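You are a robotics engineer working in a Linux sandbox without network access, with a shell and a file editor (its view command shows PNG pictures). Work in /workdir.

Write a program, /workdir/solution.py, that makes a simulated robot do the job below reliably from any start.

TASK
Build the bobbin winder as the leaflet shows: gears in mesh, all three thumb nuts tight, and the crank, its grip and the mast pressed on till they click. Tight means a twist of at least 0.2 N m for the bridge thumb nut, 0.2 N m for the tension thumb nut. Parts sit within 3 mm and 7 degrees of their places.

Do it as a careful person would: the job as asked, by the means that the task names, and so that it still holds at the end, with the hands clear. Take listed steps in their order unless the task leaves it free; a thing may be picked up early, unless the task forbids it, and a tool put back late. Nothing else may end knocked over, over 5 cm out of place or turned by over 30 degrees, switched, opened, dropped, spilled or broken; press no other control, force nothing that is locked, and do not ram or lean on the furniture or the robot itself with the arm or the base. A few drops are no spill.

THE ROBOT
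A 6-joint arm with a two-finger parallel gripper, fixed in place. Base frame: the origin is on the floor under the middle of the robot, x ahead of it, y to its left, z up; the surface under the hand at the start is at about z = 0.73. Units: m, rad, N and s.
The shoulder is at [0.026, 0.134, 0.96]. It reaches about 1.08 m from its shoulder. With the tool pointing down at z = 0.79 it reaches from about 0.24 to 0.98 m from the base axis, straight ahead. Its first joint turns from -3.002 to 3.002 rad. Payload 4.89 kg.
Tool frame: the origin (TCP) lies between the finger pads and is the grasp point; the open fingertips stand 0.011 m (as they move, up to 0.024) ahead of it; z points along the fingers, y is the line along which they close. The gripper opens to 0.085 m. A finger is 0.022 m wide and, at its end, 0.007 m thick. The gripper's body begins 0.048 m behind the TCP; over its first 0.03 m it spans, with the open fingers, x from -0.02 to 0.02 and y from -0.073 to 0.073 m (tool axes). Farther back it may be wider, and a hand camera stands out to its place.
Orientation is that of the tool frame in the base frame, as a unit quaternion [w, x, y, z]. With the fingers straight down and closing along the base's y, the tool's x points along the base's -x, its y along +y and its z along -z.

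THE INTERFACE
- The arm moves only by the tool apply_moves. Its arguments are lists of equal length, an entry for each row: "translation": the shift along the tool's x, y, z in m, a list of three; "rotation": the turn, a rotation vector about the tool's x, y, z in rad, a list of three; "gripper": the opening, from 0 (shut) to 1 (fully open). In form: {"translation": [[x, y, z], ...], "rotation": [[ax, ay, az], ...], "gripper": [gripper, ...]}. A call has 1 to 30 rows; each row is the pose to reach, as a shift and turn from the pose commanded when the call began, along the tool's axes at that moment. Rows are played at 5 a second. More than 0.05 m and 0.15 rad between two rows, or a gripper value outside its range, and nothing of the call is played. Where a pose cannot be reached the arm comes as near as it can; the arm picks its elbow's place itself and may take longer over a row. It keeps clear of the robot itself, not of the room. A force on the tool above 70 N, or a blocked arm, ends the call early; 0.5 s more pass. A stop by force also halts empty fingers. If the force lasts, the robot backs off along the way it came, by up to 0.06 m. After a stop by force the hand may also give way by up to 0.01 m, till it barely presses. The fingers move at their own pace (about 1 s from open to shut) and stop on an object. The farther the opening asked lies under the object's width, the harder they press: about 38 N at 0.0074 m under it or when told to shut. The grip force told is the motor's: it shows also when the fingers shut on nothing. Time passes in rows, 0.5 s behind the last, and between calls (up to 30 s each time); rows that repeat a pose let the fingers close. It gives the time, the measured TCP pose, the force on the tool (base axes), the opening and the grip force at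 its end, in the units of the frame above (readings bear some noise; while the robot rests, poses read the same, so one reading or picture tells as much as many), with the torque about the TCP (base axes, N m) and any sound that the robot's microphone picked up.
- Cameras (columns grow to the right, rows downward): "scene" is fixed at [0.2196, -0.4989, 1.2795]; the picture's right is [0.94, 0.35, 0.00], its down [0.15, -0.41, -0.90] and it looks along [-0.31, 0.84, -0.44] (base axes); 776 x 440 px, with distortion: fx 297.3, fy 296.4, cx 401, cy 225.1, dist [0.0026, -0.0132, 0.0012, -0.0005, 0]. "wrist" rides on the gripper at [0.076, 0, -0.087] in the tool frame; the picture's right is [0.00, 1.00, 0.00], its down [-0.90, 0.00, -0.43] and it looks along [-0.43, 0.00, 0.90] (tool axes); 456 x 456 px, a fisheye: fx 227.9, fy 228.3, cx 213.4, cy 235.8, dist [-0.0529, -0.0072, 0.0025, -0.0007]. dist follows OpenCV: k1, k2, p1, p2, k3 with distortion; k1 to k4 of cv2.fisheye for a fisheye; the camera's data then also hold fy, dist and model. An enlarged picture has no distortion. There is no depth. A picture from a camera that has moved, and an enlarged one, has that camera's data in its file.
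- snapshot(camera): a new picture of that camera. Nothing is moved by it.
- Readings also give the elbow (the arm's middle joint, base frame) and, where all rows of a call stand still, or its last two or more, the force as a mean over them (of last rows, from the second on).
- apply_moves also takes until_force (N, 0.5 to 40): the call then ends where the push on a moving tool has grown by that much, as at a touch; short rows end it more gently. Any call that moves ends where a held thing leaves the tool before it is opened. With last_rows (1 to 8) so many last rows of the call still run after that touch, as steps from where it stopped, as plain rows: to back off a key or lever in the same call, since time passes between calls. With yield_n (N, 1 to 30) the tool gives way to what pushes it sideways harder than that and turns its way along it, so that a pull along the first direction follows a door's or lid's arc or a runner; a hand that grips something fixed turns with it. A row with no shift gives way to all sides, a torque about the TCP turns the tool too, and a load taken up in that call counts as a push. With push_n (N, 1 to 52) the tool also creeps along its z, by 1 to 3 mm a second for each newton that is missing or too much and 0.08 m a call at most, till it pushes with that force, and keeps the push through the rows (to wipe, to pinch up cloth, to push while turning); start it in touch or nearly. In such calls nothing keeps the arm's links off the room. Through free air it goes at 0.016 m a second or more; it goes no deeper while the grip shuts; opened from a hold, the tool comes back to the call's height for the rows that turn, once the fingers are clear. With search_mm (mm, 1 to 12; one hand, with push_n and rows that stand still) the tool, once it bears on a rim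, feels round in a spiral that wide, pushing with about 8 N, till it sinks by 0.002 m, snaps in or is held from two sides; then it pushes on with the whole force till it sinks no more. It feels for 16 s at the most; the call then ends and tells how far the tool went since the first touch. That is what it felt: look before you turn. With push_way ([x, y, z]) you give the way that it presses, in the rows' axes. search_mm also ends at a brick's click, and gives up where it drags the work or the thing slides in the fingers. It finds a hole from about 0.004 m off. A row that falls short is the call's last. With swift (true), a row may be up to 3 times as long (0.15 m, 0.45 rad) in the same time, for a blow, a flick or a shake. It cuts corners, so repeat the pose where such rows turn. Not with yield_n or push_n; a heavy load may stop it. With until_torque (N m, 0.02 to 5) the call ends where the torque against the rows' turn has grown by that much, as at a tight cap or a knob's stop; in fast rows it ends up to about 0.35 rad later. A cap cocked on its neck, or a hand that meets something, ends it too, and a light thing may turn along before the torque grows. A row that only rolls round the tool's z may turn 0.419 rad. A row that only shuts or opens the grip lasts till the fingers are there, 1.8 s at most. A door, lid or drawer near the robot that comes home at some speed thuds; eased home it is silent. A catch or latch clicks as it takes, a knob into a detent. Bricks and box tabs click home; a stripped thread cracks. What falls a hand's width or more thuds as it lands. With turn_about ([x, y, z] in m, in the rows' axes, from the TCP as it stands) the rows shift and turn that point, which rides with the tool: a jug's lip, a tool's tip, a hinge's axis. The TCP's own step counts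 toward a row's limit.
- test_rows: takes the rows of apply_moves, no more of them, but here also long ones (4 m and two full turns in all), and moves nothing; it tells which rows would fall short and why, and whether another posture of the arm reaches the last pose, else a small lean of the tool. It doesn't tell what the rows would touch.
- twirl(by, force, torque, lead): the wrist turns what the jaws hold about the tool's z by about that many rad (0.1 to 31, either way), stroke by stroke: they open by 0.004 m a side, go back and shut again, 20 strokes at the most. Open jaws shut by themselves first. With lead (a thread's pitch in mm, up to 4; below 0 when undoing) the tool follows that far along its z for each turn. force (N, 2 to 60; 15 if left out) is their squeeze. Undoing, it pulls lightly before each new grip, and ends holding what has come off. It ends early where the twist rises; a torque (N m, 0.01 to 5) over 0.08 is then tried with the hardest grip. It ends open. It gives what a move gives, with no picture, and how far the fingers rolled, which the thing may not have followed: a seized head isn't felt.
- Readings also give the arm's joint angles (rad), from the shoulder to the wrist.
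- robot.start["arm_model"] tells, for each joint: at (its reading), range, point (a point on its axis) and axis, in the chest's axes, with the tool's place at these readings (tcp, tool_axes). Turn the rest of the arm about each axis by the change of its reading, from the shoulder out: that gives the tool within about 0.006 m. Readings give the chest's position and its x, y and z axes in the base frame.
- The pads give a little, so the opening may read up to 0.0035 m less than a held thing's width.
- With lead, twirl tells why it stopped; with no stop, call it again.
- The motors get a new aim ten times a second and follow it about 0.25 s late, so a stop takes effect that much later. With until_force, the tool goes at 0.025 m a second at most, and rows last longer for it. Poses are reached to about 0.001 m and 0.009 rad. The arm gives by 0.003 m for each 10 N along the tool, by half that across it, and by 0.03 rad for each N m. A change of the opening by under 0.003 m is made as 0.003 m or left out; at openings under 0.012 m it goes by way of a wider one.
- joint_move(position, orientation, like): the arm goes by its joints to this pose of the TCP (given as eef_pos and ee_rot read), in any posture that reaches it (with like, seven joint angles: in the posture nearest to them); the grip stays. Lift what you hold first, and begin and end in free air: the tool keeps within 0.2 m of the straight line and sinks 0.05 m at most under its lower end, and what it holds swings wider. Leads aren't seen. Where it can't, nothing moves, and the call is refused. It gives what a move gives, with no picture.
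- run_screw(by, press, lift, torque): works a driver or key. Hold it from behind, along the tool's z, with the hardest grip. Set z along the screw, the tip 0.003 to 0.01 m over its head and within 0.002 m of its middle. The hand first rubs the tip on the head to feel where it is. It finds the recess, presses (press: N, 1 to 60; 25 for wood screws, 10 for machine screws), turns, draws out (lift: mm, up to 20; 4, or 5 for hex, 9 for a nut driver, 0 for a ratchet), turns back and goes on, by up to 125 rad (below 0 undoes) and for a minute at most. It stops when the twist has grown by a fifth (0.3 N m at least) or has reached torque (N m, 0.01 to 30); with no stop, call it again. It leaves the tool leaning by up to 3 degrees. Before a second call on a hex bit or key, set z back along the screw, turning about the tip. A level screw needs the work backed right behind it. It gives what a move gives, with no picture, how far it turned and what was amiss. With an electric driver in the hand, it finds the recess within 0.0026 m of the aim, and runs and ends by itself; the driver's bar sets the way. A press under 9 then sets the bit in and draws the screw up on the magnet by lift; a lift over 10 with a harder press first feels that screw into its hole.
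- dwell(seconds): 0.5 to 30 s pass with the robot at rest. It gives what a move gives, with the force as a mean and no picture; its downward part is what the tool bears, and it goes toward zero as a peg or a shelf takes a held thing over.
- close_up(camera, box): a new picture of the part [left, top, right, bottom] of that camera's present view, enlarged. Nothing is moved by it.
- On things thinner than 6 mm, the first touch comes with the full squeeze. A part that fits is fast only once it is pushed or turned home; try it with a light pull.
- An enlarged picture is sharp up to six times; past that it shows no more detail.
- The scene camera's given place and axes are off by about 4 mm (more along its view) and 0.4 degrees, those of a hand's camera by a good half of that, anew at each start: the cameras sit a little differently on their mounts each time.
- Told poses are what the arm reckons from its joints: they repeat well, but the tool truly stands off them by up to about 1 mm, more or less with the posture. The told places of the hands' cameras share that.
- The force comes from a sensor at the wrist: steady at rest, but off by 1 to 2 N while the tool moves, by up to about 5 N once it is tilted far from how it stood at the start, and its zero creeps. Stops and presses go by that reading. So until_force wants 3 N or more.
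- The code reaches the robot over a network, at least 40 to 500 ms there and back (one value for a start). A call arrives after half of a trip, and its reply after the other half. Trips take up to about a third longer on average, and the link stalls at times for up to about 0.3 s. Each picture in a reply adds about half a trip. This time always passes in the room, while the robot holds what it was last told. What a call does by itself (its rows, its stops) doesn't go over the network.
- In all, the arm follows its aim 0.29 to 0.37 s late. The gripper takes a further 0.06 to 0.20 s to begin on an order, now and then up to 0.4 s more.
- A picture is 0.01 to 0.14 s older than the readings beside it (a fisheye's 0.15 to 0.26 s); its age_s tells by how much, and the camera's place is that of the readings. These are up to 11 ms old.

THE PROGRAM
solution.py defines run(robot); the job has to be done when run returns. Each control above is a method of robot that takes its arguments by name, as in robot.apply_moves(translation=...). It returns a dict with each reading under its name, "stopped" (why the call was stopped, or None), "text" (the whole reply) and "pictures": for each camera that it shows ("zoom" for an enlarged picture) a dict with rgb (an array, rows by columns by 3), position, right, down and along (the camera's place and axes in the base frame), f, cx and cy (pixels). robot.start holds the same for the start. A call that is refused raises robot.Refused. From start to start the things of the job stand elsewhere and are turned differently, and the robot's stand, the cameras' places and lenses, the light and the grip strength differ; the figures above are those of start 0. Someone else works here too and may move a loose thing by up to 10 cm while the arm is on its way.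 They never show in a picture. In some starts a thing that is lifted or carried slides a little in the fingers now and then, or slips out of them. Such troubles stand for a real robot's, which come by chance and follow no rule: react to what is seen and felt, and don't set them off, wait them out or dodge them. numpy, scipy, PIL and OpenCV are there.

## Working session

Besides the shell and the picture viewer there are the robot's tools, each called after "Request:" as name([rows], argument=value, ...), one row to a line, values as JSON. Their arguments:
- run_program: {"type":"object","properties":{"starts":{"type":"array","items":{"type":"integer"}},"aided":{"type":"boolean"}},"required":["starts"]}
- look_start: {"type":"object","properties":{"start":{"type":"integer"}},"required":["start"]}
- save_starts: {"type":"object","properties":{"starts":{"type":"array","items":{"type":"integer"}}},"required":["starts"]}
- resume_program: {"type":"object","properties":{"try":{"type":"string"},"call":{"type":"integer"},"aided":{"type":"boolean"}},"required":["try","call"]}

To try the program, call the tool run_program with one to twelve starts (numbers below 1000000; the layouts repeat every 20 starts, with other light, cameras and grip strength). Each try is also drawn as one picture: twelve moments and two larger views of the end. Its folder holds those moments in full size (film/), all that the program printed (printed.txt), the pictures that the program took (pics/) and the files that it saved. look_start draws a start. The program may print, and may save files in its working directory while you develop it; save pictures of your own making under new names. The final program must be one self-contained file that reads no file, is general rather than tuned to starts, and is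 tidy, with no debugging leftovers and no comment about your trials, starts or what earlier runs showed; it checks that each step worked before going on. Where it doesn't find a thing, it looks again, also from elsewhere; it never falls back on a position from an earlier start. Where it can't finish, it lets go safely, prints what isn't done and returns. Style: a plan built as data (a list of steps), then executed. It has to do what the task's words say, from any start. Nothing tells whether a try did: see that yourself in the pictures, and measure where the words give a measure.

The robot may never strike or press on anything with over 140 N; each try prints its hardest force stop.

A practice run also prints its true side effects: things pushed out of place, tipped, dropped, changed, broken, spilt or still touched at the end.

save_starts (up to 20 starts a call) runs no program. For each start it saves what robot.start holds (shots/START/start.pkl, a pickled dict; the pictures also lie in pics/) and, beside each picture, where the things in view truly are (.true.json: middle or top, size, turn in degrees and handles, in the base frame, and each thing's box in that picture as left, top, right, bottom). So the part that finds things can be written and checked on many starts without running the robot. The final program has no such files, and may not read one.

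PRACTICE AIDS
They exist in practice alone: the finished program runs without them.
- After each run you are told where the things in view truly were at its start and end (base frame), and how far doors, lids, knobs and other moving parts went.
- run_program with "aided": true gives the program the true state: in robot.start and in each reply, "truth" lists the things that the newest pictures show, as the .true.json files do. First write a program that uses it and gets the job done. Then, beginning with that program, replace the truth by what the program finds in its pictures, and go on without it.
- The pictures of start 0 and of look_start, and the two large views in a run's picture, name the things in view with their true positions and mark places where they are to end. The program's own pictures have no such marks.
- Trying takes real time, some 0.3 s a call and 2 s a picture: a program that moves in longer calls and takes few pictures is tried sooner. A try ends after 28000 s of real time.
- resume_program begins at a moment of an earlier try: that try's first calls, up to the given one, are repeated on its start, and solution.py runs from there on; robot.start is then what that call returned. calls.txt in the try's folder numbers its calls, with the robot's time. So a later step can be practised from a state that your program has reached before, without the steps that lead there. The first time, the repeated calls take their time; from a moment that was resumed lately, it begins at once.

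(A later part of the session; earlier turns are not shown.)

```bash
cd /workdir; cat dev/vision.py
```

```text
from dataclasses import dataclass
from functools import cached_property, partial

import cv2
import numpy as np
from scipy.spatial.transform import Rotation

MM = 0.001
EX, EY, EZ = np.eye(3)


# ----------------------------------------------------------------------------- geometry

def unit(v):
    v = np.asarray(v, float)
    return v / np.maximum(np.linalg.norm(v, axis=-1, keepdims=True), 1e-12)


def turn(vector):
    return Rotation.from_rotvec(vector).as_matrix()


def turn_vector(matrix):
    return Rotation.from_matrix(matrix).as_rotvec()


def wrap(angle, period=2 * np.pi):
    return (angle + period / 2) % period - period / 2


def heading(angle):
    return np.array([np.cos(angle), np.sin(angle), 0.0])


def bearing(v):
    return float(np.arctan2(v[1], v[0]))


def swing(a, b):
    """The smallest turn that takes direction a to direction b."""
    axis = np.cross(a, b)
    return turn(unit(axis) * np.arctan2(np.linalg.norm(axis), np.dot(a, b)))


class Pose:
    """A rigid frame: origin p and axes R (columns)."""

    def __init__(self, p=(0, 0, 0), R=None):
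        self.p = np.array(p, float)
        self.R = np.eye(3) if R is None else np.array(R, float)

    def __matmul__(self, other):
        return Pose(self.p + self.R @ other.p, self.R @ other.R)

    def inverse(self):
        return Pose(-self.R.T @ self.p, self.R.T)

    def at(self, points):
        return np.asarray(points, float) @ self.R.T + self.p

    def local(self, points):
        return (np.asarray(points, float) - self.p) @ self.R

    def shifted(self, by):
        return Pose(self.p + by, self.R)

    @property
    def axis(self):
        return self.R[:, 2]

    @property
    def yaw(self):
        return bearing(self.R[:, 0])

    @property
    def tilt(self):
        return float(np.arccos(np.clip(self.R[2, 2], -1, 1)))


def upright(p, yaw=0.0):
    return Pose(p, turn(EZ * yaw))


# ----------------------------------------------------------------------------- pictures

EDGE_CONTRAST = 3.0     # grey levels per pixel at which an edge counts half


def told_pose(picture):
    axes = np.column_stack([picture['right'], picture['down'], picture['along']])
    return Pose(picture['position'], Rotation.from_matrix(axes).as_matrix())


def to_pixels(lens, points):
    """Pixels of points given in the camera's frame."""
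    x, y, z = points[..., 0], points[..., 1], points[..., 2]
    if lens.get('model') == 'fisheye':
        r = np.maximum(np.hypot(x, y), 1e-9)
        a = np.arctan2(r, z)
        k = lens['dist']
        scale = a * (1 + a ** 2 * (k[0] + a ** 2 * (k[1] + a ** 2 * (k[2] + a ** 2 * k[3])))) / r
        scale = np.where(a < 1.3, scale, 1e3)
    else:
        scale = 1 / np.maximum(z, 1e-6)
    return np.stack([lens['cx'] + lens['f'] * x * scale,
                     lens['cy'] + lens.get('fy', lens['f']) * y * scale], -1)


class View:
    """A picture and the place of its camera."""

    def __init__(self, picture, pose, balance=(1, 1, 1)):
        self.lens = {k: v for k, v in picture.items() if k != 'rgb'}
        self.pose = pose
        glare = np.clip((picture['rgb'].min(2, keepdims=True) - 225.0) / 25, 0, 1)
        image = np.minimum(picture['rgb'] * (glare + (1 - glare) * np.array(balance)), 255)
        self.image = cv2.GaussianBlur(image.astype(np.float32), (0, 0), 0.8)
        self.size = np.array(self.image.shape[1::-1])

    def pixels(self, points):
        return to_pixels(self.lens, self.pose.local(points))

    def margin(self, pixels):
        return np.minimum(pixels, self.size - 1 - pixels).min(-1)

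    def sample(self, pixels):
        flat = pixels.reshape(-1, pixels.shape[-2], 2).astype(np.float32)
        out = cv2.remap(self.image, flat, None, cv2.INTER_LINEAR, borderMode=cv2.BORDER_REPLICATE)
        return out.reshape(pixels.shape[:-1] + (3,))

    def colours(self, points):
        return self.sample(self.pixels(points))

    @cached_property
    def grains(self):
        return {}

    def grain(self, pixels):
        """The edges' directions, as doubled angles, at a coarseness of so many pixels."""
        pixels = max(1, round(pixels))
        if pixels not in self.grains:
            image = cv2.GaussianBlur(self.image, (0, 0), 0.6 * pixels)
            gx, gy = (cv2.Sobel(image, -1, *way) * (pixels / 8) for way in ((1, 0), (0, 1)))
            xx, yy, xy = (gx * gx).mean(2), (gy * gy).mean(2), (gx * gy).mean(2)
            self.grains[pixels] = np.dstack([xx - yy, 2 * xy]) / (xx + yy + (1.5 * EDGE_CONTRAST) ** 2)[..., None]
        return self.grains[pixels]


class TopView(View):
    """Pictures from one camera place, joined as a camera looking straight down would see them."""

    def __init__(self, views, centre, half, step, yaw=0.0):
        count = int(2 * half / step)
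        self.pose = Pose(views[0].pose.p, turn(EZ * yaw) @ np.diag([1.0, -1.0, -1.0]))
        x, y, depth = self.pose.local(centre)
        self.lens = dict(f=depth / step, cx=count / 2 - x / step, cy=count / 2 - y / step)
        self.size = np.array([count, count])
        ground = self.place(np.dstack(np.meshgrid(np.arange(count), np.arange(count))), centre[2])
        total, weights = 0, 0
        for view in views:
            pixels = view.pixels(ground)
            weight = (np.clip(view.margin(pixels), 0, 25) + 1e-4)[..., None]
            total, weights = total + weight * view.sample(pixels), weights + weight
        self.image = (total / weights).astype(np.float32)
        self.covered = weights[..., 0] > 0.5
        self.step = step

    def margin(self, pixels):
        columns, rows = np.moveaxis(np.clip(pixels, 0, self.size - 1).astype(int), -1, 0)
        return np.where(self.covered[rows, columns], super().margin(pixels), -1)

    def standing_out(self, window):
        """The pixels that differ from the median colour of a window (m) round them."""
        shrink = window / 31 / self.step
        small = cv2.resize(self.image, None, fx=1 / shrink, fy=1 / shrink, interpolation=cv2.INTER_AREA)
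        usual = cv2.resize(cv2.medianBlur(small.astype(np.uint8), 31), tuple(self.size)).astype(np.float32)
        change = np.log(self.image + 20) - np.log(usual + 20)
        return self.covered & ((np.abs(change.mean(2)) > 0.17) | (change.std(2) > 0.065))

    def place(self, pixels, z):
        """The points at height z that these pixels show."""
        depth = self.pose.p[2] - z
        flat = (np.asarray(pixels) - (self.lens['cx'], self.lens['cy'])) * depth / self.lens['f']
        return self.pose.at(np.concatenate([flat, np.full(flat.shape[:-1] + (1,), depth)], -1))


@dataclass(frozen=True)
class Colour:
    """Ranges of hue (degrees), saturation and brightness (0 to 1)."""
    hue: tuple = (0, 360)
    saturation: tuple = (0, 1)
    brightness: tuple = (0, 1)

    def mask(self, rgb):
        hsv = cv2.cvtColor(np.atleast_2d(rgb).reshape(-1, 1, 3).astype(np.float32) / 255, cv2.COLOR_RGB2HSV)
        hue, saturation, brightness = hsv.reshape(-1, 3).T
        inside = (((hue - self.hue[0]) % 360 <= self.hue[1] - self.hue[0])
                  & (saturation >= self.saturation[0]) & (saturation <= self.saturation[1])
                  & (brightness >= self.brightness[0]) & (brightness <= self.brightness[1] + 1e-3))
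        return inside.reshape(rgb.shape[:-1])


class Either:
    """Any of several colours."""

    def __init__(self, *colours):
        self.colours = colours

    def mask(self, rgb):
        return np.any([colour.mask(rgb) for colour in self.colours], 0)


# ----------------------------------------------------------------------------- shapes

def circle(radius, z, centre=(0, 0), count=None):
    """Points and tangents of a level circle; sizes in mm, result in m."""
    count = count or int(np.clip(radius * 6, 24, 90))
    a = np.arange(count) * 2 * np.pi / count
    points = np.c_[centre[0] + radius * np.cos(a), centre[1] + radius * np.sin(a), np.full(count, z)]
    return points * MM, np.c_[-np.sin(a), np.cos(a), 0 * a]


def segment(a, b, step=1.5):
    a, b = np.array(a, float), np.array(b, float)
    count = max(1, int(np.linalg.norm(b - a) / step))
    s = (np.arange(count) + 0.5) / count
    return (a + np.outer(s, b - a)) * MM, np.tile(unit(b - a), (count, 1))


def rectangle(x0, x1, half_width, z, step=1.5):
    corners = [(x0, -half_width, z), (x1, -half_width, z), (x1, half_width, z), (x0, half_width, z)]
    return [segment(corners[i], corners[(i + 1) % 4], step) for i in range(4)]


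def teeth(count, z):
    """The outline of a module 2 gear with a tooth along x."""
    flank = [(count - 2.6, 1.4), (count - 0.3, 1.25), (count + 1.8, 0.55)]
    tooth = [(r, -w) for r, w in flank] + flank[::-1]
    corners = [turn(EZ * 2 * np.pi * i / count) @ (r, w, z) for i in range(count) for r, w in tooth]
    return [segment(corners[i - 1], corners[i], 2.0) for i in range(len(corners))]


def turned(*profile, centre=(0, 0)):
    """The cones between the (radius, z) corners of a turned profile."""
    return [(*centre, *a, *b) for a, b in zip(profile, profile[1:]) if b[1] > a[1]]


class Shape:
    """The edges that a thing shows, and the solids that hide some of them (sizes in mm).

    edges: (points, tangents) pairs; cones: (x, y, r0, z0, r1, z1) whose outlines show and which
    hide what lies behind them; drums: the same without an outline; blocks: (low, high) corners,
    whose outlines show if a rounding of their edges is given.
    """

    def __init__(self, edges=(), cones=(), drums=(), blocks=(), rounding=0.0):
        self.rounding = rounding * MM
        self.points, self.tangents = (np.vstack([np.zeros((0, 3))] + [e[i] for e in edges]) for i in (0, 1))
        self.cones = np.array(cones, float).reshape(-1, 6) * MM
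        self.solids = np.vstack([self.cones, np.array(drums, float).reshape(-1, 6) * MM])
        self.blocks = np.array(blocks, float).reshape(-1, 2, 3) * MM

    def outline(self, eye):
        """The edge points, with tangents, that an eye at this place (shape's frame) sees."""
        lines = [(self.points, self.tangents), *self.cone_outlines(eye), *self.block_outlines(eye)]
        points, tangents = (np.vstack([line[i] for line in lines]) for i in (0, 1))
        seen = ~self.hides(points, eye, 0.25 * MM + 0.3 * self.rounding)
        return points[seen], tangents[seen]

    def cone_outlines(self, eye):
        for x, y, r0, z0, r1, z1 in self.cones:
            off = eye[:2] - (x, y)
            ratio = (r0 + (r1 - r0) * (eye[2] - z0) / (z1 - z0)) / max(np.hypot(*off), 1e-9)
            for side in (-1, 1) if abs(ratio) < 0.9 else ():
                way = heading(bearing(off) + side * np.arccos(ratio))
                yield segment((way * r0 + (x, y, z0)) / MM, (way * r1 + (x, y, z1)) / MM)
        for lower, upper in zip(self.cones, self.cones[1:]):
            if (lower[4:] == upper[2:4]).all():
                points, tangents = circle(*upper[2:4] / MM, upper[:2] / MM)
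                rays = eye - points
                below, above = ((rays * np.cross(tangents, EZ)).sum(1) - rays[:, 2] * (r1 - r0) / (z1 - z0)
                                for _, _, r0, z0, r1, z1 in (lower, upper))
                yield points[below * above < 0], tangents[below * above < 0]

    def block_outlines(self, eye):
        for low, high in self.blocks if self.rounding else ():
            half = (high - low) / 2 - self.rounding
            for along, u, v in ((EX, EY, EZ), (EY, EZ, EX), (EZ, EX, EY)):
                for a, b in ((u, v), (v, -u), (-u, -v), (-v, u)):
                    middle = (low + high) / 2 + half * (a + b)
                    ray = eye - middle
                    if (ray @ a) * (ray @ b) < 0:
                        middle = middle + self.rounding * unit(abs(ray @ b) * a + abs(ray @ a) * b)
                        yield segment((middle - half * along) / MM, (middle + half * along) / MM)

    def hides(self, points, eye, inset=0.25 * MM):
        """Whether the solids lie between these points and the eye."""
        rays = eye - points
        rays = np.where(np.abs(rays) < 1e-9, 1e-9, rays)
        behind = np.zeros(len(points), bool)
        for x, y, r0, z0, r1, z1 in self.solids:
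            ends = np.sort((np.array([z0 + inset, z1 - inset]) - points[:, 2:]) / rays[:, 2:], 1).clip(0, 1)
            off = points[:, :2] - (x, y)
            near = -(off * rays[:, :2]).sum(1) / (rays[:, :2] ** 2).sum(1)
            for t in (ends[:, 0], ends[:, 1], np.clip(near, ends[:, 0], ends[:, 1])):
                radius = r0 + (r1 - r0) * (points[:, 2] + t * rays[:, 2] - z0) / (z1 - z0)
                inside = np.hypot(*(off + t[:, None] * rays[:, :2]).T) < radius - inset
                behind |= inside & (ends[:, 1] > ends[:, 0])
        for low, high in self.blocks:
            a, b = (low + inset - points) / rays, (high - inset - points) / rays
            behind |= np.minimum(a, b).max(1).clip(0, 1) < np.maximum(a, b).min(1).clip(0, 1)
        return behind

    def distance(self, points):
        """How far these points are from the solids; below 0 inside."""
        gaps = [np.abs(points - (low + high) / 2) - (high - low) / 2 for low, high in self.blocks]
        for x, y, r0, z0, r1, z1 in self.solids:
            outside = np.hypot(points[:, 0] - x, points[:, 1] - y) - np.interp(points[:, 2], (z0, z1), (r0, r1))
            gaps.append(np.c_[outside, np.abs(points[:, 2] - (z0 + z1) / 2) - (z1 - z0) / 2])
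        return np.min([np.linalg.norm(g.clip(0), axis=1) + g.max(1).clip(None, 0) for g in gaps], 0)

    @cached_property
    def bounds(self):
        return self.hull.min(0), self.hull.max(0)

    @cached_property
    def hull(self):
        """Points along the rims and edges of the solids."""
        lines = [circle(r, z, (x, y), int(np.clip(r * 1.5, 8, 40)))
                 for x, y, r0, z0, r1, z1 in self.solids / MM for r, z in ((r0, z0), (r1, z1))]
        for (x0, y0, z0), (x1, y1, z1) in self.blocks / MM:
            corners = [(x0, y0), (x1, y0), (x1, y1), (x0, y1)]
            lines += [segment((*corners[i - 1], z), (*corners[i], z), 4) for i in range(4) for z in (z0, z1)]
        return np.vstack([line[0] for line in lines])


# ----------------------------------------------------------------------------- fitting shapes to pictures

def hidden(points, eye, screens):
    """Whether any of the screens (shape, pose) lies between these points and the eye."""
    behind = np.zeros(len(points), bool)
    for shape, pose in screens:
        behind |= shape.hides(pose.local(points), pose.local(eye))
    return behind


class Trace:
    """A shape's visible edge points in one view, with their normals in the picture."""

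    def __init__(self, view, shape, pose, screens=()):
        local, tangents = shape.outline(pose.local(view.pose.p))
        world = pose.at(local)
        pixels = view.pixels(world)
        along = view.pixels(world + 0.1 * MM * tangents @ pose.R.T) - pixels
        depth = view.pose.local(world)[:, 2]
        keep = (view.margin(pixels) > 3) & (np.linalg.norm(along, axis=1) > 0.03 * MM * view.lens['f'] / depth)
        keep &= ~hidden(world, view.pose.p, screens)
        self.view, self.local, self.pixels = view, local[keep], pixels[keep]
        self.along = unit(along[keep])
        self.normal = self.along[:, ::-1] * (1, -1)
        self.scale = view.lens['f'] / (np.median(depth[keep]) if keep.any() else 1.0)

    def match(self, reach):
        """Finds the picture's edge next to each point; gives its offset (m) and strength."""
        half = int(max(3, np.ceil(reach * self.scale))) + 2
        steps = np.arange(-half, half + 1.0)
        strip = self.pixels[:, None] + steps[None, :, None] * self.normal[:, None]
        before, here, after = (self.view.sample(strip + s * self.along[:, None]) for s in (-1.5, 0, 1.5))
        colours = (before + here + after) / 3
        askew = np.linalg.norm(after - before, axis=2)[:, 2:-2] / (3 * np.sqrt(3))
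        slope = np.linalg.norm(colours[:, 2:] - colours[:, :-2], axis=2) / (2 * np.sqrt(3))
        left, mid, right = slope[:, :-2], slope[:, 1:-1], slope[:, 2:]
        strength = ((mid >= left) & (mid > right)) * mid ** 2 / (mid ** 2 + (2 * askew) ** 2 + EDGE_CONTRAST ** 2)
        merit = strength * mid ** 0.3 * np.exp(-(steps[2:-2] / (half - 1)) ** 2)
        rows, best = np.arange(len(merit)), merit.argmax(1)
        left, mid, right = left[rows, best], mid[rows, best], right[rows, best]
        offset = steps[2:-2][best] + np.clip(0.5 * (right - left) / np.maximum(2 * mid - left - right, 1e-6), -1, 1)
        self.found = self.pixels + offset[:, None] * self.normal
        self.strength = strength[rows, best]
        return offset / self.scale, self.strength

    def linearise(self, pose):
        """Residuals (m), the points, and each residual's gradient by its point's place."""
        world = pose.at(self.local)
        pixels = self.view.pixels(world)
        residual = ((self.found - pixels) * self.normal).sum(1) / self.scale
        moved = self.view.pixels(world[:, None] + 1e-5 * np.eye(3)) - pixels[:, None]
        return residual, world, (moved * self.normal[:, None]).sum(2) / (1e-5 * self.scale)


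def robust_weight(residual, width):
    return np.clip(1 - (residual / width) ** 2, 0, None) ** 2


def support(shape, pose, views, screens=(), within=0.3 * MM):
    """The share of the shape's visible edges that the pictures bear out, with weight on its worst side."""
    shares = []
    for view in views:
        trace = Trace(view, shape, pose, screens)
        if len(trace.local) > 8:
            width = max(within, 0.9 / trace.scale)
            offset, strength = trace.match(2 * width)
            borne = strength * robust_weight(offset, 2 * width)
            outward = trace.normal * np.sign(((trace.pixels - trace.pixels.mean(0)) * trace.normal).sum(1))[:, None]
            sides = [outward @ heading(a)[:2] > 0.6 for a in np.arange(8) * np.pi / 4]
            worst = min([borne[side].mean() for side in sides if side.sum() > 3], default=0)
            shares.append((0.65 * borne.mean() + 0.35 * worst) * min(1, len(borne) / 25))
    return float(np.mean(shares)) if shares else 0.0


def slide_search(shape, pose, view, ways, span, screens=()):
    """Shifts a shape along the ways, within span, to where its edges best meet the picture's.

    Gives how well they meet there, and the pose.
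    """
    trace = Trace(view, shape, pose, screens)
    if len(trace.local) < 10:
        return 0.0, pose
    step = max(0.35 * MM, 1 / trace.scale, span / 40)
    ticks = np.arange(-span, span + step / 2, step)
    shifts = np.stack(np.meshgrid(*[ticks] * len(ways)), -1).reshape(-1, len(ways)) @ np.array(ways)
    every = max(1, len(trace.local) // 110)
    world, n = pose.at(trace.local[::every]), trace.normal[::every]
    pixels = view.pixels(world[None] + shifts[:, None]).astype(np.float32)
    seen = cv2.remap(view.grain(step * trace.scale), pixels, None, cv2.INTER_LINEAR)
    score = (seen[..., 0] * (n[:, 0] ** 2 - n[:, 1] ** 2) + seen[..., 1] * 2 * n[:, 0] * n[:, 1]).mean(1)
    return score.max(), pose.shifted(shifts[score.argmax()])


def refine(shape, pose, views, slack, screens=(), reaches=(1.5, 1.0, 0.6, 0.4), axes=np.eye(3)):
    """Fits a shape's pose to the pictures' edges.

    slack: how far the pose may be off, as three shifts (m) along the axes and three turns (rad) about them.
    """
    start, frame = pose, np.kron(np.eye(2), axes)
    stiffness = frame @ np.diag((0.3 * MM / np.maximum(slack, 1e-7)) ** 2) @ frame.T
    for reach in reaches:
        traces = [t for t in (Trace(v, shape, pose, screens) for v in views) if len(t.local)]
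        for trace in traces:
            trace.match(reach * MM)
        for _ in range(4):
            normal = stiffness.copy()
            pull = -stiffness @ np.r_[pose.p - start.p, turn_vector(pose.R @ start.R.T)]
            for trace in traces:
                residual, world, gradient = trace.linearise(pose)
                rows = np.c_[gradient, np.cross(world - pose.p, gradient)]
                weight = trace.strength * robust_weight(residual, max(reach * MM, 2 / trace.scale))
                normal += rows.T @ (rows * weight[:, None])
                pull += rows.T @ (weight * residual)
            step = np.linalg.solve(normal, pull)
            pose = Pose(pose.p + step[:3], turn(step[3:]) @ pose.R)
    return pose


def calibrate(shape, poses, views, level):
    """Finds how the camera sits askew, from a level shape as it was fitted in each of several views.

    Gives the turn and shift that the views' places lack, and the shape's true pose.
    """
    traces = [Trace(view, shape, pose) for view, pose in zip(views, poses)]
    for trace in traces:
        trace.match(0.5 * MM)
    pose, error, told = upright((*poses[0].p[:2], level), poses[0].yaw), Pose(), [view.pose for view in views]
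    for width in (20, 20, 5, 2, 1, 0.7, 0.7):
        normal = np.diag([0.05] * 3 + [0.02] * 3 + [0.0] * 3)
        pull = -normal @ np.r_[error.p, turn_vector(error.R), 0, 0, 0]
        for trace in traces:
            camera = trace.view.pose
            residual, world, gradient = trace.linearise(pose)
            rows = np.c_[-gradient @ camera.R, -np.cross(world - camera.p, gradient) @ camera.R,
                         gradient[:, :2], np.cross(world - pose.p, gradient)[:, 2]]
            weight = trace.strength * robust_weight(residual, width * MM)
            normal += rows.T @ (rows * weight[:, None])
            pull += rows.T @ (weight * residual)
        step = np.linalg.solve(normal, pull)
        error = error @ Pose(step[:3], turn(step[3:6]))
        pose = upright(pose.p + (*step[6:8], 0), pose.yaw + step[8])
        for view, camera in zip(views, told):
            view.pose = camera @ error
    return error, pose
```

```bash
cd /workdir; cat dev/parts.py dev/find.py
```

```text
# ----------------------------------------------------------------------------- the kit

BENCH_Z, TRAY_Z, RIM_Z, PLATE_Z = 0.730, 0.737, 0.741, 0.746

BLUE = Colour((195, 240), (0.18, 1), (0.2, 1))
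RED = Colour((-40, 14), (0.1, 1), (0.1, 1))
PAPER = Colour(saturation=(0, 0.13), brightness=(0.55, 1))
TRAY_RGB = (94, 120, 163)
PALE = Colour(saturation=(0, 0.22), brightness=(0.35, 1))
STEEL = Colour(saturation=(0, 0.28))
IVORY = Colour(saturation=(0, 0.27), brightness=(0.55, 1))
BLACK = Colour(saturation=(0, 0.42), brightness=(0, 0.52))
GREEN = Colour((105, 146), (0.22, 1))
BRASS = Colour((28, 80), (0.42, 1))
GLARE = Colour(saturation=(0, 0.45), brightness=(0.66, 1))
YELLOW = Colour((40, 64), (0.36, 1), (0.45, 1))
ORANGE = Colour((5, 32), (0.62, 1), (0.4, 1))
BROWN = Colour((4, 34), (0.12, 0.8), (0.1, 0.6))


@dataclass(frozen=True, eq=False)
class Kind:
    """What a part looks like and how it is held; its frame stands in the middle of its foot (mm)."""
    name: str
    shape: Shape
    colour: Colour
    skin: list          # lines on its surface that show the colour
    blot: tuple         # the patch of colour seen from above: x and z of its middle, half length, half width
    size: tuple         # half length, half width and height
    hold: tuple         # x and z of the grasp, how far the fingertips pass it, and the width there
    period: float = 0   # the turn after which it looks the same; 0 if it is round
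    rests: Shape = None     # what it lies on in its tray
    mark: Shape = None  # a detail that tells apart the turns which its outline leaves open
    repeat: float = 0   # the step between those turns
    crown: float = 0    # the height of the face on which it is pressed home

    @property
    def outline_period(self):
        return self.repeat or self.period


def thumb_nut(name, colour):
    shape = Shape([circle(13, 4), circle(12.7, 14), circle(3.15, 14), circle(3.15, 0)], turned((13, 4), (13, 13.5)),
                  turned((7, 0), (7, 5)) + turned((12.7, 13), (12.7, 14)))
    return Kind(name, shape, colour, [circle(8, 14), circle(13, 9)], (0, 14, 13, 13), (13, 13, 14), (0, 10, 4, 26))


REST = 8
PEG = Shape(drums=turned((7, -REST), (7, 0)))
SQUARE = Shape(rectangle(-5.25, 5.25, 5.25, 49, 0.7), drums=turned((9.2, 28), (9.2, 40)),
               blocks=[((-5.25, -5.25, 38), (5.25, 5.25, 49))], rounding=0.4)
LARGE_GEAR = Kind(
    'large gear',
    Shape(teeth(36, 10) + [circle(10.3, 10), circle(9.2, 40)], turned((10.3, 10), (10.3, 27), (9.2, 28.5), (9.2, 40)),
          turned((38, 0), (38, 10)) + turned((6.5, 40), (6.5, 50))),
    IVORY, [circle(25, 10)], (0, 10, 36, 36), (38, 38, 50), (0, 20, 7, 20.6), np.pi / 2,
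    mark=SQUARE, repeat=np.pi / 18)
MIDDLE_GEAR = Kind(
    'middle gear',
    Shape(teeth(18, 10) + [circle(6.6, 22), circle(3.2, 22)], turned((7.5, 10), (7.5, 20.7)),
          turned((20, 0), (20, 10)) + turned((7.5, 20.7), (6.6, 22))),
    GREEN, [circle(12, 10), circle(5, 22)], (0, 10, 17, 17), (20, 20, 22), (0, 16.5, 4, 15), np.pi / 9)
SPINDLE_GEAR = Kind(
    'spindle gear',
    Shape(teeth(12, 10) + [circle(5.7, 21.5), circle(1.9, 37)],
          turned((7, 10), (7, 17)) + turned((2.7, 21.5), (2.7, 36)),
          turned((14, 0), (14, 10)) + turned((7, 17), (5.7, 19), (5.7, 21.5))),
    BRASS, [circle(8.3, 10), circle(7, 14)], (0, 10, 11, 11), (14, 14, 37), (0, 14.5, 3, 14), np.pi / 6)
SPACER = Kind(
    'spacer', Shape([circle(7.4, 14), circle(4.1, 14), circle(8, 0.5)], drums=turned((8, 0), (8, 13.5), (7.6, 14))),
    PALE, [circle(5.5, 14)], (0, 14, 8, 8), (8, 8, 14), (0, 9, 5, 16))
BRIDGE_HOLES = ((-87, 3.5), (-53, 8), (-23, 8), (31, 11.1), (87, 3.5))
BRIDGE = Kind(
    'bridge',
    Shape(rectangle(-99, 99, 17, 6, 4) + [circle(r, 6, (x, 0)) for x, r in BRIDGE_HOLES],
          blocks=[((-99, -17, 0), (99, 17, 6))]),
    PALE, rectangle(-95, 95, 14, 6, 6), (0, 6, 99, 17), (99, 17, 6), (0, 3, 4, 34), 2 * np.pi,
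    rests=Shape(blocks=[((x - 6, -13, -REST), (x + 6, 13, 0)) for x in (-67, 67)]),
    mark=Shape([circle(r, 6, (x, 0)) for x, r in BRIDGE_HOLES[1:4]]), repeat=np.pi)
BLACK_NUT = thumb_nut('black thumb nut', BLACK)
BRASS_NUT = thumb_nut('brass thumb nut', Either(BRASS, GLARE))
THROW = 37.3
CRANK_PIN = [circle(2.3, 27.2, (THROW, 0), 40)], turned((3.45, 14), (3.45, 26), centre=(THROW, 0))
CRANK = Kind(
    'crank', Shape(*CRANK_PIN, blocks=[((-11.5, -11.9, 0), (47.4, 11.9, 14))], rounding=1.2),
    BLACK, rectangle(-8, 28, 7, 14, 3), (17.95, 14, 29.5, 12), (29.5, 12, 27), (4, 9, 5, 24), 2 * np.pi,
    mark=Shape(*CRANK_PIN), repeat=np.pi, crown=14)
GRIP = Kind(
    'crank grip',
    Shape([circle(9, 0), circle(7, 27.7, count=24), circle(3.7, 0)],
          turned((9, 0), (11, 16), (10.3, 23.7), (7, 27.7))),
    BROWN, [circle(9.7, 6), circle(11, 16), circle(8.6, 25.7), circle(4, 27.7)],
    (0, 16, 11, 11), (11, 11, 28), (0, 17, 6, 22), crown=28)
FELT = Kind(
    'felt', Shape([circle(13, 0.6), circle(12.9, 3.8), circle(3.5, 4, count=12)], drums=turned((13, 0), (13, 4))),
    GREEN, [circle(8, 4)], (0, 4, 13, 13), (13, 13, 4), (0, 2.5, 3, 26), rests=PEG)
DISC = Kind(
    'tension disc',
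    Shape([circle(14, 3.6), circle(3.5, 2, count=12)], drums=turned((14, 0), (14, 2))),
    STEEL, [circle(9, 3)], (0, 4, 14, 14), (14, 14, 4), (0, 2.5, 3, 28), rests=PEG)
SPRING = Kind(
    'spring', Shape([circle(6.8, 14.3), circle(5.7, 15), circle(3.5, 15), circle(6.8, 1), circle(3.5, 0)],
                    turned((6.7, 0), (6.7, 14.3))),
    STEEL, [circle(4.6, 15), circle(6.3, 14.8)], (0, 12, 7, 7), (7, 7, 15), (0, 9, 5, 13.6))
HOLDER = Kind(
    'cone holder',
    Shape([circle(27, 0), circle(27, 4), circle(16, 4), circle(12, 32), circle(4.4, 32)],
          turned((27, 0), (27, 4), (16, 4), (12, 32))),
    YELLOW, [circle(22, 4), circle(8, 32)], (0, 4, 27, 27), (27, 27, 32), (0, 22, 6, 28))
CONE = Kind(
    'thread cone',
    Shape([circle(23.9, 5), circle(17.2, 71.5), circle(11.3, 78), circle(6.4, 78)],
          turned((23, 0), (23.9, 5), (17.2, 71.5), (11.4, 71.5), (11.4, 78))),
    ORANGE, [circle(14.5, 71.5), circle(19.4, 50), circle(21.9, 25)], (0, 45, 21, 21), (24, 24, 78), (0, 58, 8, 39))
BOBBIN = Kind(
    'bobbin', Shape([circle(10.3, 11.5), circle(3.1, 11.5), circle(10.3, 0.5), circle(3.1, 0)],
                    drums=turned((10.3, 0), (10.3, 1), (4, 1), (4, 10.5), (10.3, 10.5), (10.3, 11.5))),
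    PALE, [circle(7, 11.5)], (0, 11.5, 10, 10), (10.3, 10.3, 11.5), (0, 6, 4.5, 20.5))
MAST = Kind(
    'thread mast',
    Shape([circle(8.3, 0), circle(6, 122), circle(6, 111)],
          turned((8.3, 0), (8.3, 26)) + turned((2, 28), (2, 111)),
          turned((8.3, 26), (2, 28)) + turned((6, 111), (6, 113), (3.5, 116.5), (6, 120), (6, 122))),
    PALE, [circle(3, 122)], (0, 120, 6, 6), (8.3, 8.3, 122), (0, 116.5, 8, 12), crown=122)

POSTS = {  # x, y, height, radius and the radius of the flat tip
    'right stud': (126, 0, 37, 3, 2), 'large': (70, 0, 26, 3, 1.8), 'middle': (16, 0, 20, 3, 1.8),
    'spindle': (-14, 0, 17, 3, 1.8), 'left stud': (-48, 0, 37, 3, 2), 'mast': (-54, 50, 16, 3.4, 2.3),
    'cone': (-114, 32, 28, 4.1, 2.9), 'tension': (-102, -40, 54, 3, 2)}
POST_BODIES = ([(x, y, radius, 0, radius, height - 0.5) for x, y, height, radius, _ in POSTS.values()]
               + turned((10, 0), (10, 10), centre=POSTS['tension'][:2]))
POST_MARKS = ([circle(tip, height, (x, y), 36) for x, y, height, _, tip in POSTS.values()]
              + [circle(7.7, 0.5, POSTS[name][:2]) for name in ('large', 'middle', 'spindle')])
POST_SET = Shape(POST_MARKS, drums=[(*body[:5], body[5] - 0.8) for body in POST_BODIES])
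PLATE = Shape(blocks=[((-150, -67, -16), (150, 67, -0.5))])
BASE = Shape(rectangle(-150.5, 150, 67.4, -1, 3) + POST_MARKS, drums=POST_BODIES,
             blocks=[((-150, -67, -16), (150, 67, -1))])


# ----------------------------------------------------------------------------- finding parts

@dataclass(eq=False)
class Part:
    kind: Kind
    pose: Pose
    score: float = 0.0
    doubts: int = 0

    @property
    def middle(self):
        return self.pose.at([self.kind.blot[0] * MM, 0, self.kind.size[2] * MM / 2])

    @property
    def radius(self):
        half_length, half_width, height = self.kind.size
        return MM * np.hypot(np.hypot(half_length, half_width * (half_length != half_width)), height / 2)

    @property
    def body(self):
        return self.kind.shape, self.pose

    def covers(self, other, eye):
        """Whether an eye sees the other part's patch of colour in line with this part."""
        spot = other.pose.at([other.kind.blot[0] * MM, 0, other.kind.blot[1] * MM])
        line = spot + np.outer(np.arange(-0.13, 0.13, 0.002), unit(eye - spot))
        return self.kind.shape.distance(self.pose.local(line)).min() < 2 * MM


def patches(mask, least=50):
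    """The outlines of a mask's patches, the largest first."""
    outlines = cv2.findContours(mask.astype(np.uint8), cv2.RETR_EXTERNAL, cv2.CHAIN_APPROX_NONE)[0]
    return sorted((o for o in outlines if cv2.contourArea(o) >= least), key=cv2.contourArea, reverse=True)


def opened(mask, size):
    return cv2.morphologyEx(mask.astype(np.uint8), cv2.MORPH_OPEN, np.ones((size, size), np.uint8))


def box_round(top, outline, z):
    """The smallest level rectangle round an outline: its frame, x along it, and its half sizes."""
    a, b, c, _ = top.place(cv2.boxPoints(cv2.minAreaRect(outline)), z)
    long, short = sorted((b - a, c - b), key=np.linalg.norm, reverse=True)
    return upright((a + c) / 2, bearing(long)), np.linalg.norm([long, short], axis=1) / 2


def blots(top, mask, half_length, half_width, z, count):
    """Where a mask has patches of this size (m): pixel, yaw and how clearly, the clearest first."""
    scale = top.lens['f'] / (top.pose.p[2] - z)
    shrink = max(1.0, scale * half_width / 6)
    small = cv2.resize(mask.astype(np.float32), None, fx=1 / shrink, fy=1 / shrink, interpolation=cv2.INTER_AREA)
    band = max(4 * MM, 0.4 * half_width)
    reach = int((np.hypot(half_length, half_width) + band) * scale / shrink) + 1
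    x, y = np.meshgrid(*[np.arange(-reach, reach + 1) * shrink / scale] * 2)
    angles = [0.0] if half_length == half_width else np.arange(0, np.pi, 4 * MM / half_length)
    responses = []
    for a in angles:
        outside = np.hypot(x, y) - half_width if len(angles) == 1 else np.maximum(
            np.abs(x * np.cos(a) + y * np.sin(a)) - half_length, np.abs(y * np.cos(a) - x * np.sin(a)) - half_width)
        inner, outer = outside <= 0, (outside > 0) & (outside <= band)
        responses.append(cv2.filter2D(small, -1, inner / inner.sum() - outer / outer.sum()))
    best, which, found = np.max(responses, 0), np.argmax(responses, 0), []
    while len(found) < count and best.max() > 0.12:
        row, column = np.unravel_index(best.argmax(), best.shape)
        found.append(((np.array([column, row]) + 0.5) * shrink - 0.5, top.pose.yaw - angles[which[row, column]],
                      float(best[row, column])))
        cv2.circle(best, (int(column), int(row)), int((half_width + band) * scale / shrink), 0.0, -1)
    return found


def side_rests(kind):
    """The ways in which a turned part lies on its side: axes, and its frame's height over the floor."""
    r0, z0, r1, z1 = kind.shape.solids[:, 2:].T
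    corners = np.c_[np.r_[r0, r1, -r0, -r1], np.r_[z0, z1, z0, z1]]
    hull = cv2.convexHull(corners.astype(np.float32))[:, 0].astype(float)
    for a, b in zip(hull, np.roll(hull, -1, 0)):
        normal = unit([b[1] - a[1], 0, a[0] - b[0]])
        if normal[0] > 0.3 and abs(b[1] - a[1]) > max(5, 0.25 * kind.size[2]) * MM:
            yield swing(normal, -EZ), normal[0] * a[0] + normal[2] * a[1]


def attitudes(kind, yaw, toppled):
    """The ways in which a part may stand, or else lean or lie: axes, and its frame's height over the floor."""
    if kind.period > np.pi:
        return [(turn(EZ * (yaw + a)), 0.0) for a in (0, np.pi)] * (not toppled)
    if not toppled:
        return [(turn(EZ * a), 0.0) for a in np.arange(4 if kind.period else 1) * kind.outline_period / 4]
    leaning = [(turn(heading(a) * 0.45), 0.3 * kind.size[0] * MM) for a in np.arange(8) * np.pi / 4]
    steps = int(np.clip(kind.size[2], 24, 72))
    return leaning + [(turn(EZ * a) @ axes, lift) for axes, lift in side_rests(kind)
                      for a in np.arange(steps) * 2 * np.pi / steps]


def likeness(kind, pose, views, screens=()):
    """How well the pictures bear out a part at this pose, by its edges and its colour: 0 to 1."""
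    points, hits = np.vstack([line[0] for line in kind.skin]), []
    for view in views:
        world = pose.at(points[~kind.shape.hides(points, pose.local(view.pose.p))])
        world = world[~hidden(world, view.pose.p, screens) & (view.margin(view.pixels(world)) > 0)]
        hits += list(kind.colour.mask(view.colours(world))) if len(world) else []
    share = np.mean(hits) if hits else 0.5
    shown = max(np.mean(view.margin(view.pixels(pose.at(kind.shape.hull))) > 0) for view in views)
    return support(kind.shape, pose, views, screens) * min(1.0, 0.25 + share) * min(1.0, 1.3 * shown)


def oriented(kind, pose, views, screens=()):
    """Of the poses that share this one's outline, the one that the part's mark bears out."""
    if kind.mark is None:
        return pose
    middle = Pose((kind.blot[0] * MM, 0, 0))
    poses = [pose @ middle @ upright((0, 0, 0), i * kind.repeat) @ middle.inverse()
             for i in range(round(kind.period / kind.repeat))]
    return max(poses, key=lambda pose: support(kind.mark, pose, views, screens, within=0.5 * MM))


def sightings(kind, top, floor, toppled=False, count=5, screens=()):
    """Where a top view may show a part of this kind; floor gives the height under a point, or None."""
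    x, z, half_length, half_width = np.array(kind.blot) * MM
    z = min(z, half_width) if toppled else z
    found = []
    mask = kind.colour.mask(top.image) & top.standing_out(max(0.055, 5 * half_width, min(0.11, 3.5 * half_length)))
    for pixel, yaw, clarity in blots(top, mask, half_length, half_width, TRAY_Z + z, 4 * count):
        level = floor(top.place(pixel, TRAY_Z + z))
        if level is None or hidden([top.place(pixel, level + z / 2)], top.pose.p, screens)[0]:
            continue
        level += REST * MM * (kind.rests is not None and level == TRAY_Z and not toppled)
        tries = []
        for axes, lift in attitudes(kind, yaw, toppled):
            offset = axes @ (x, 0, kind.blot[1] * MM)
            pose = Pose(top.place(pixel, level + lift + offset[2]) - offset, axes)
            tries.append(slide_search(kind.shape, pose, top, (EX, EY), 5 * MM + 0.3 * half_width))
        fits = []
        for _, pose in sorted(tries, key=lambda t: -t[0])[:3 if toppled else 2]:
            lean = 0.1 if toppled else 0.02 if kind is CRANK else 0.003
            pose = refine(kind.shape, pose, [top], np.array([0.003, 0.003, lean / 100, lean, lean, 0.1]), screens,
                          reaches=(3, 1.5, 0.8, 0.5))
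            odds = min(1.0, 0.45 + clarity) * (0.85 if toppled else 1)
            fits.append(Part(kind, pose, odds * likeness(kind, pose, [top], screens)))
        found += sorted((part for part in fits if floor(part.middle)), key=lambda part: -part.score)[:1]
        if len(found) == count:
            break
    return sorted(found, key=lambda part: -part.score)
```

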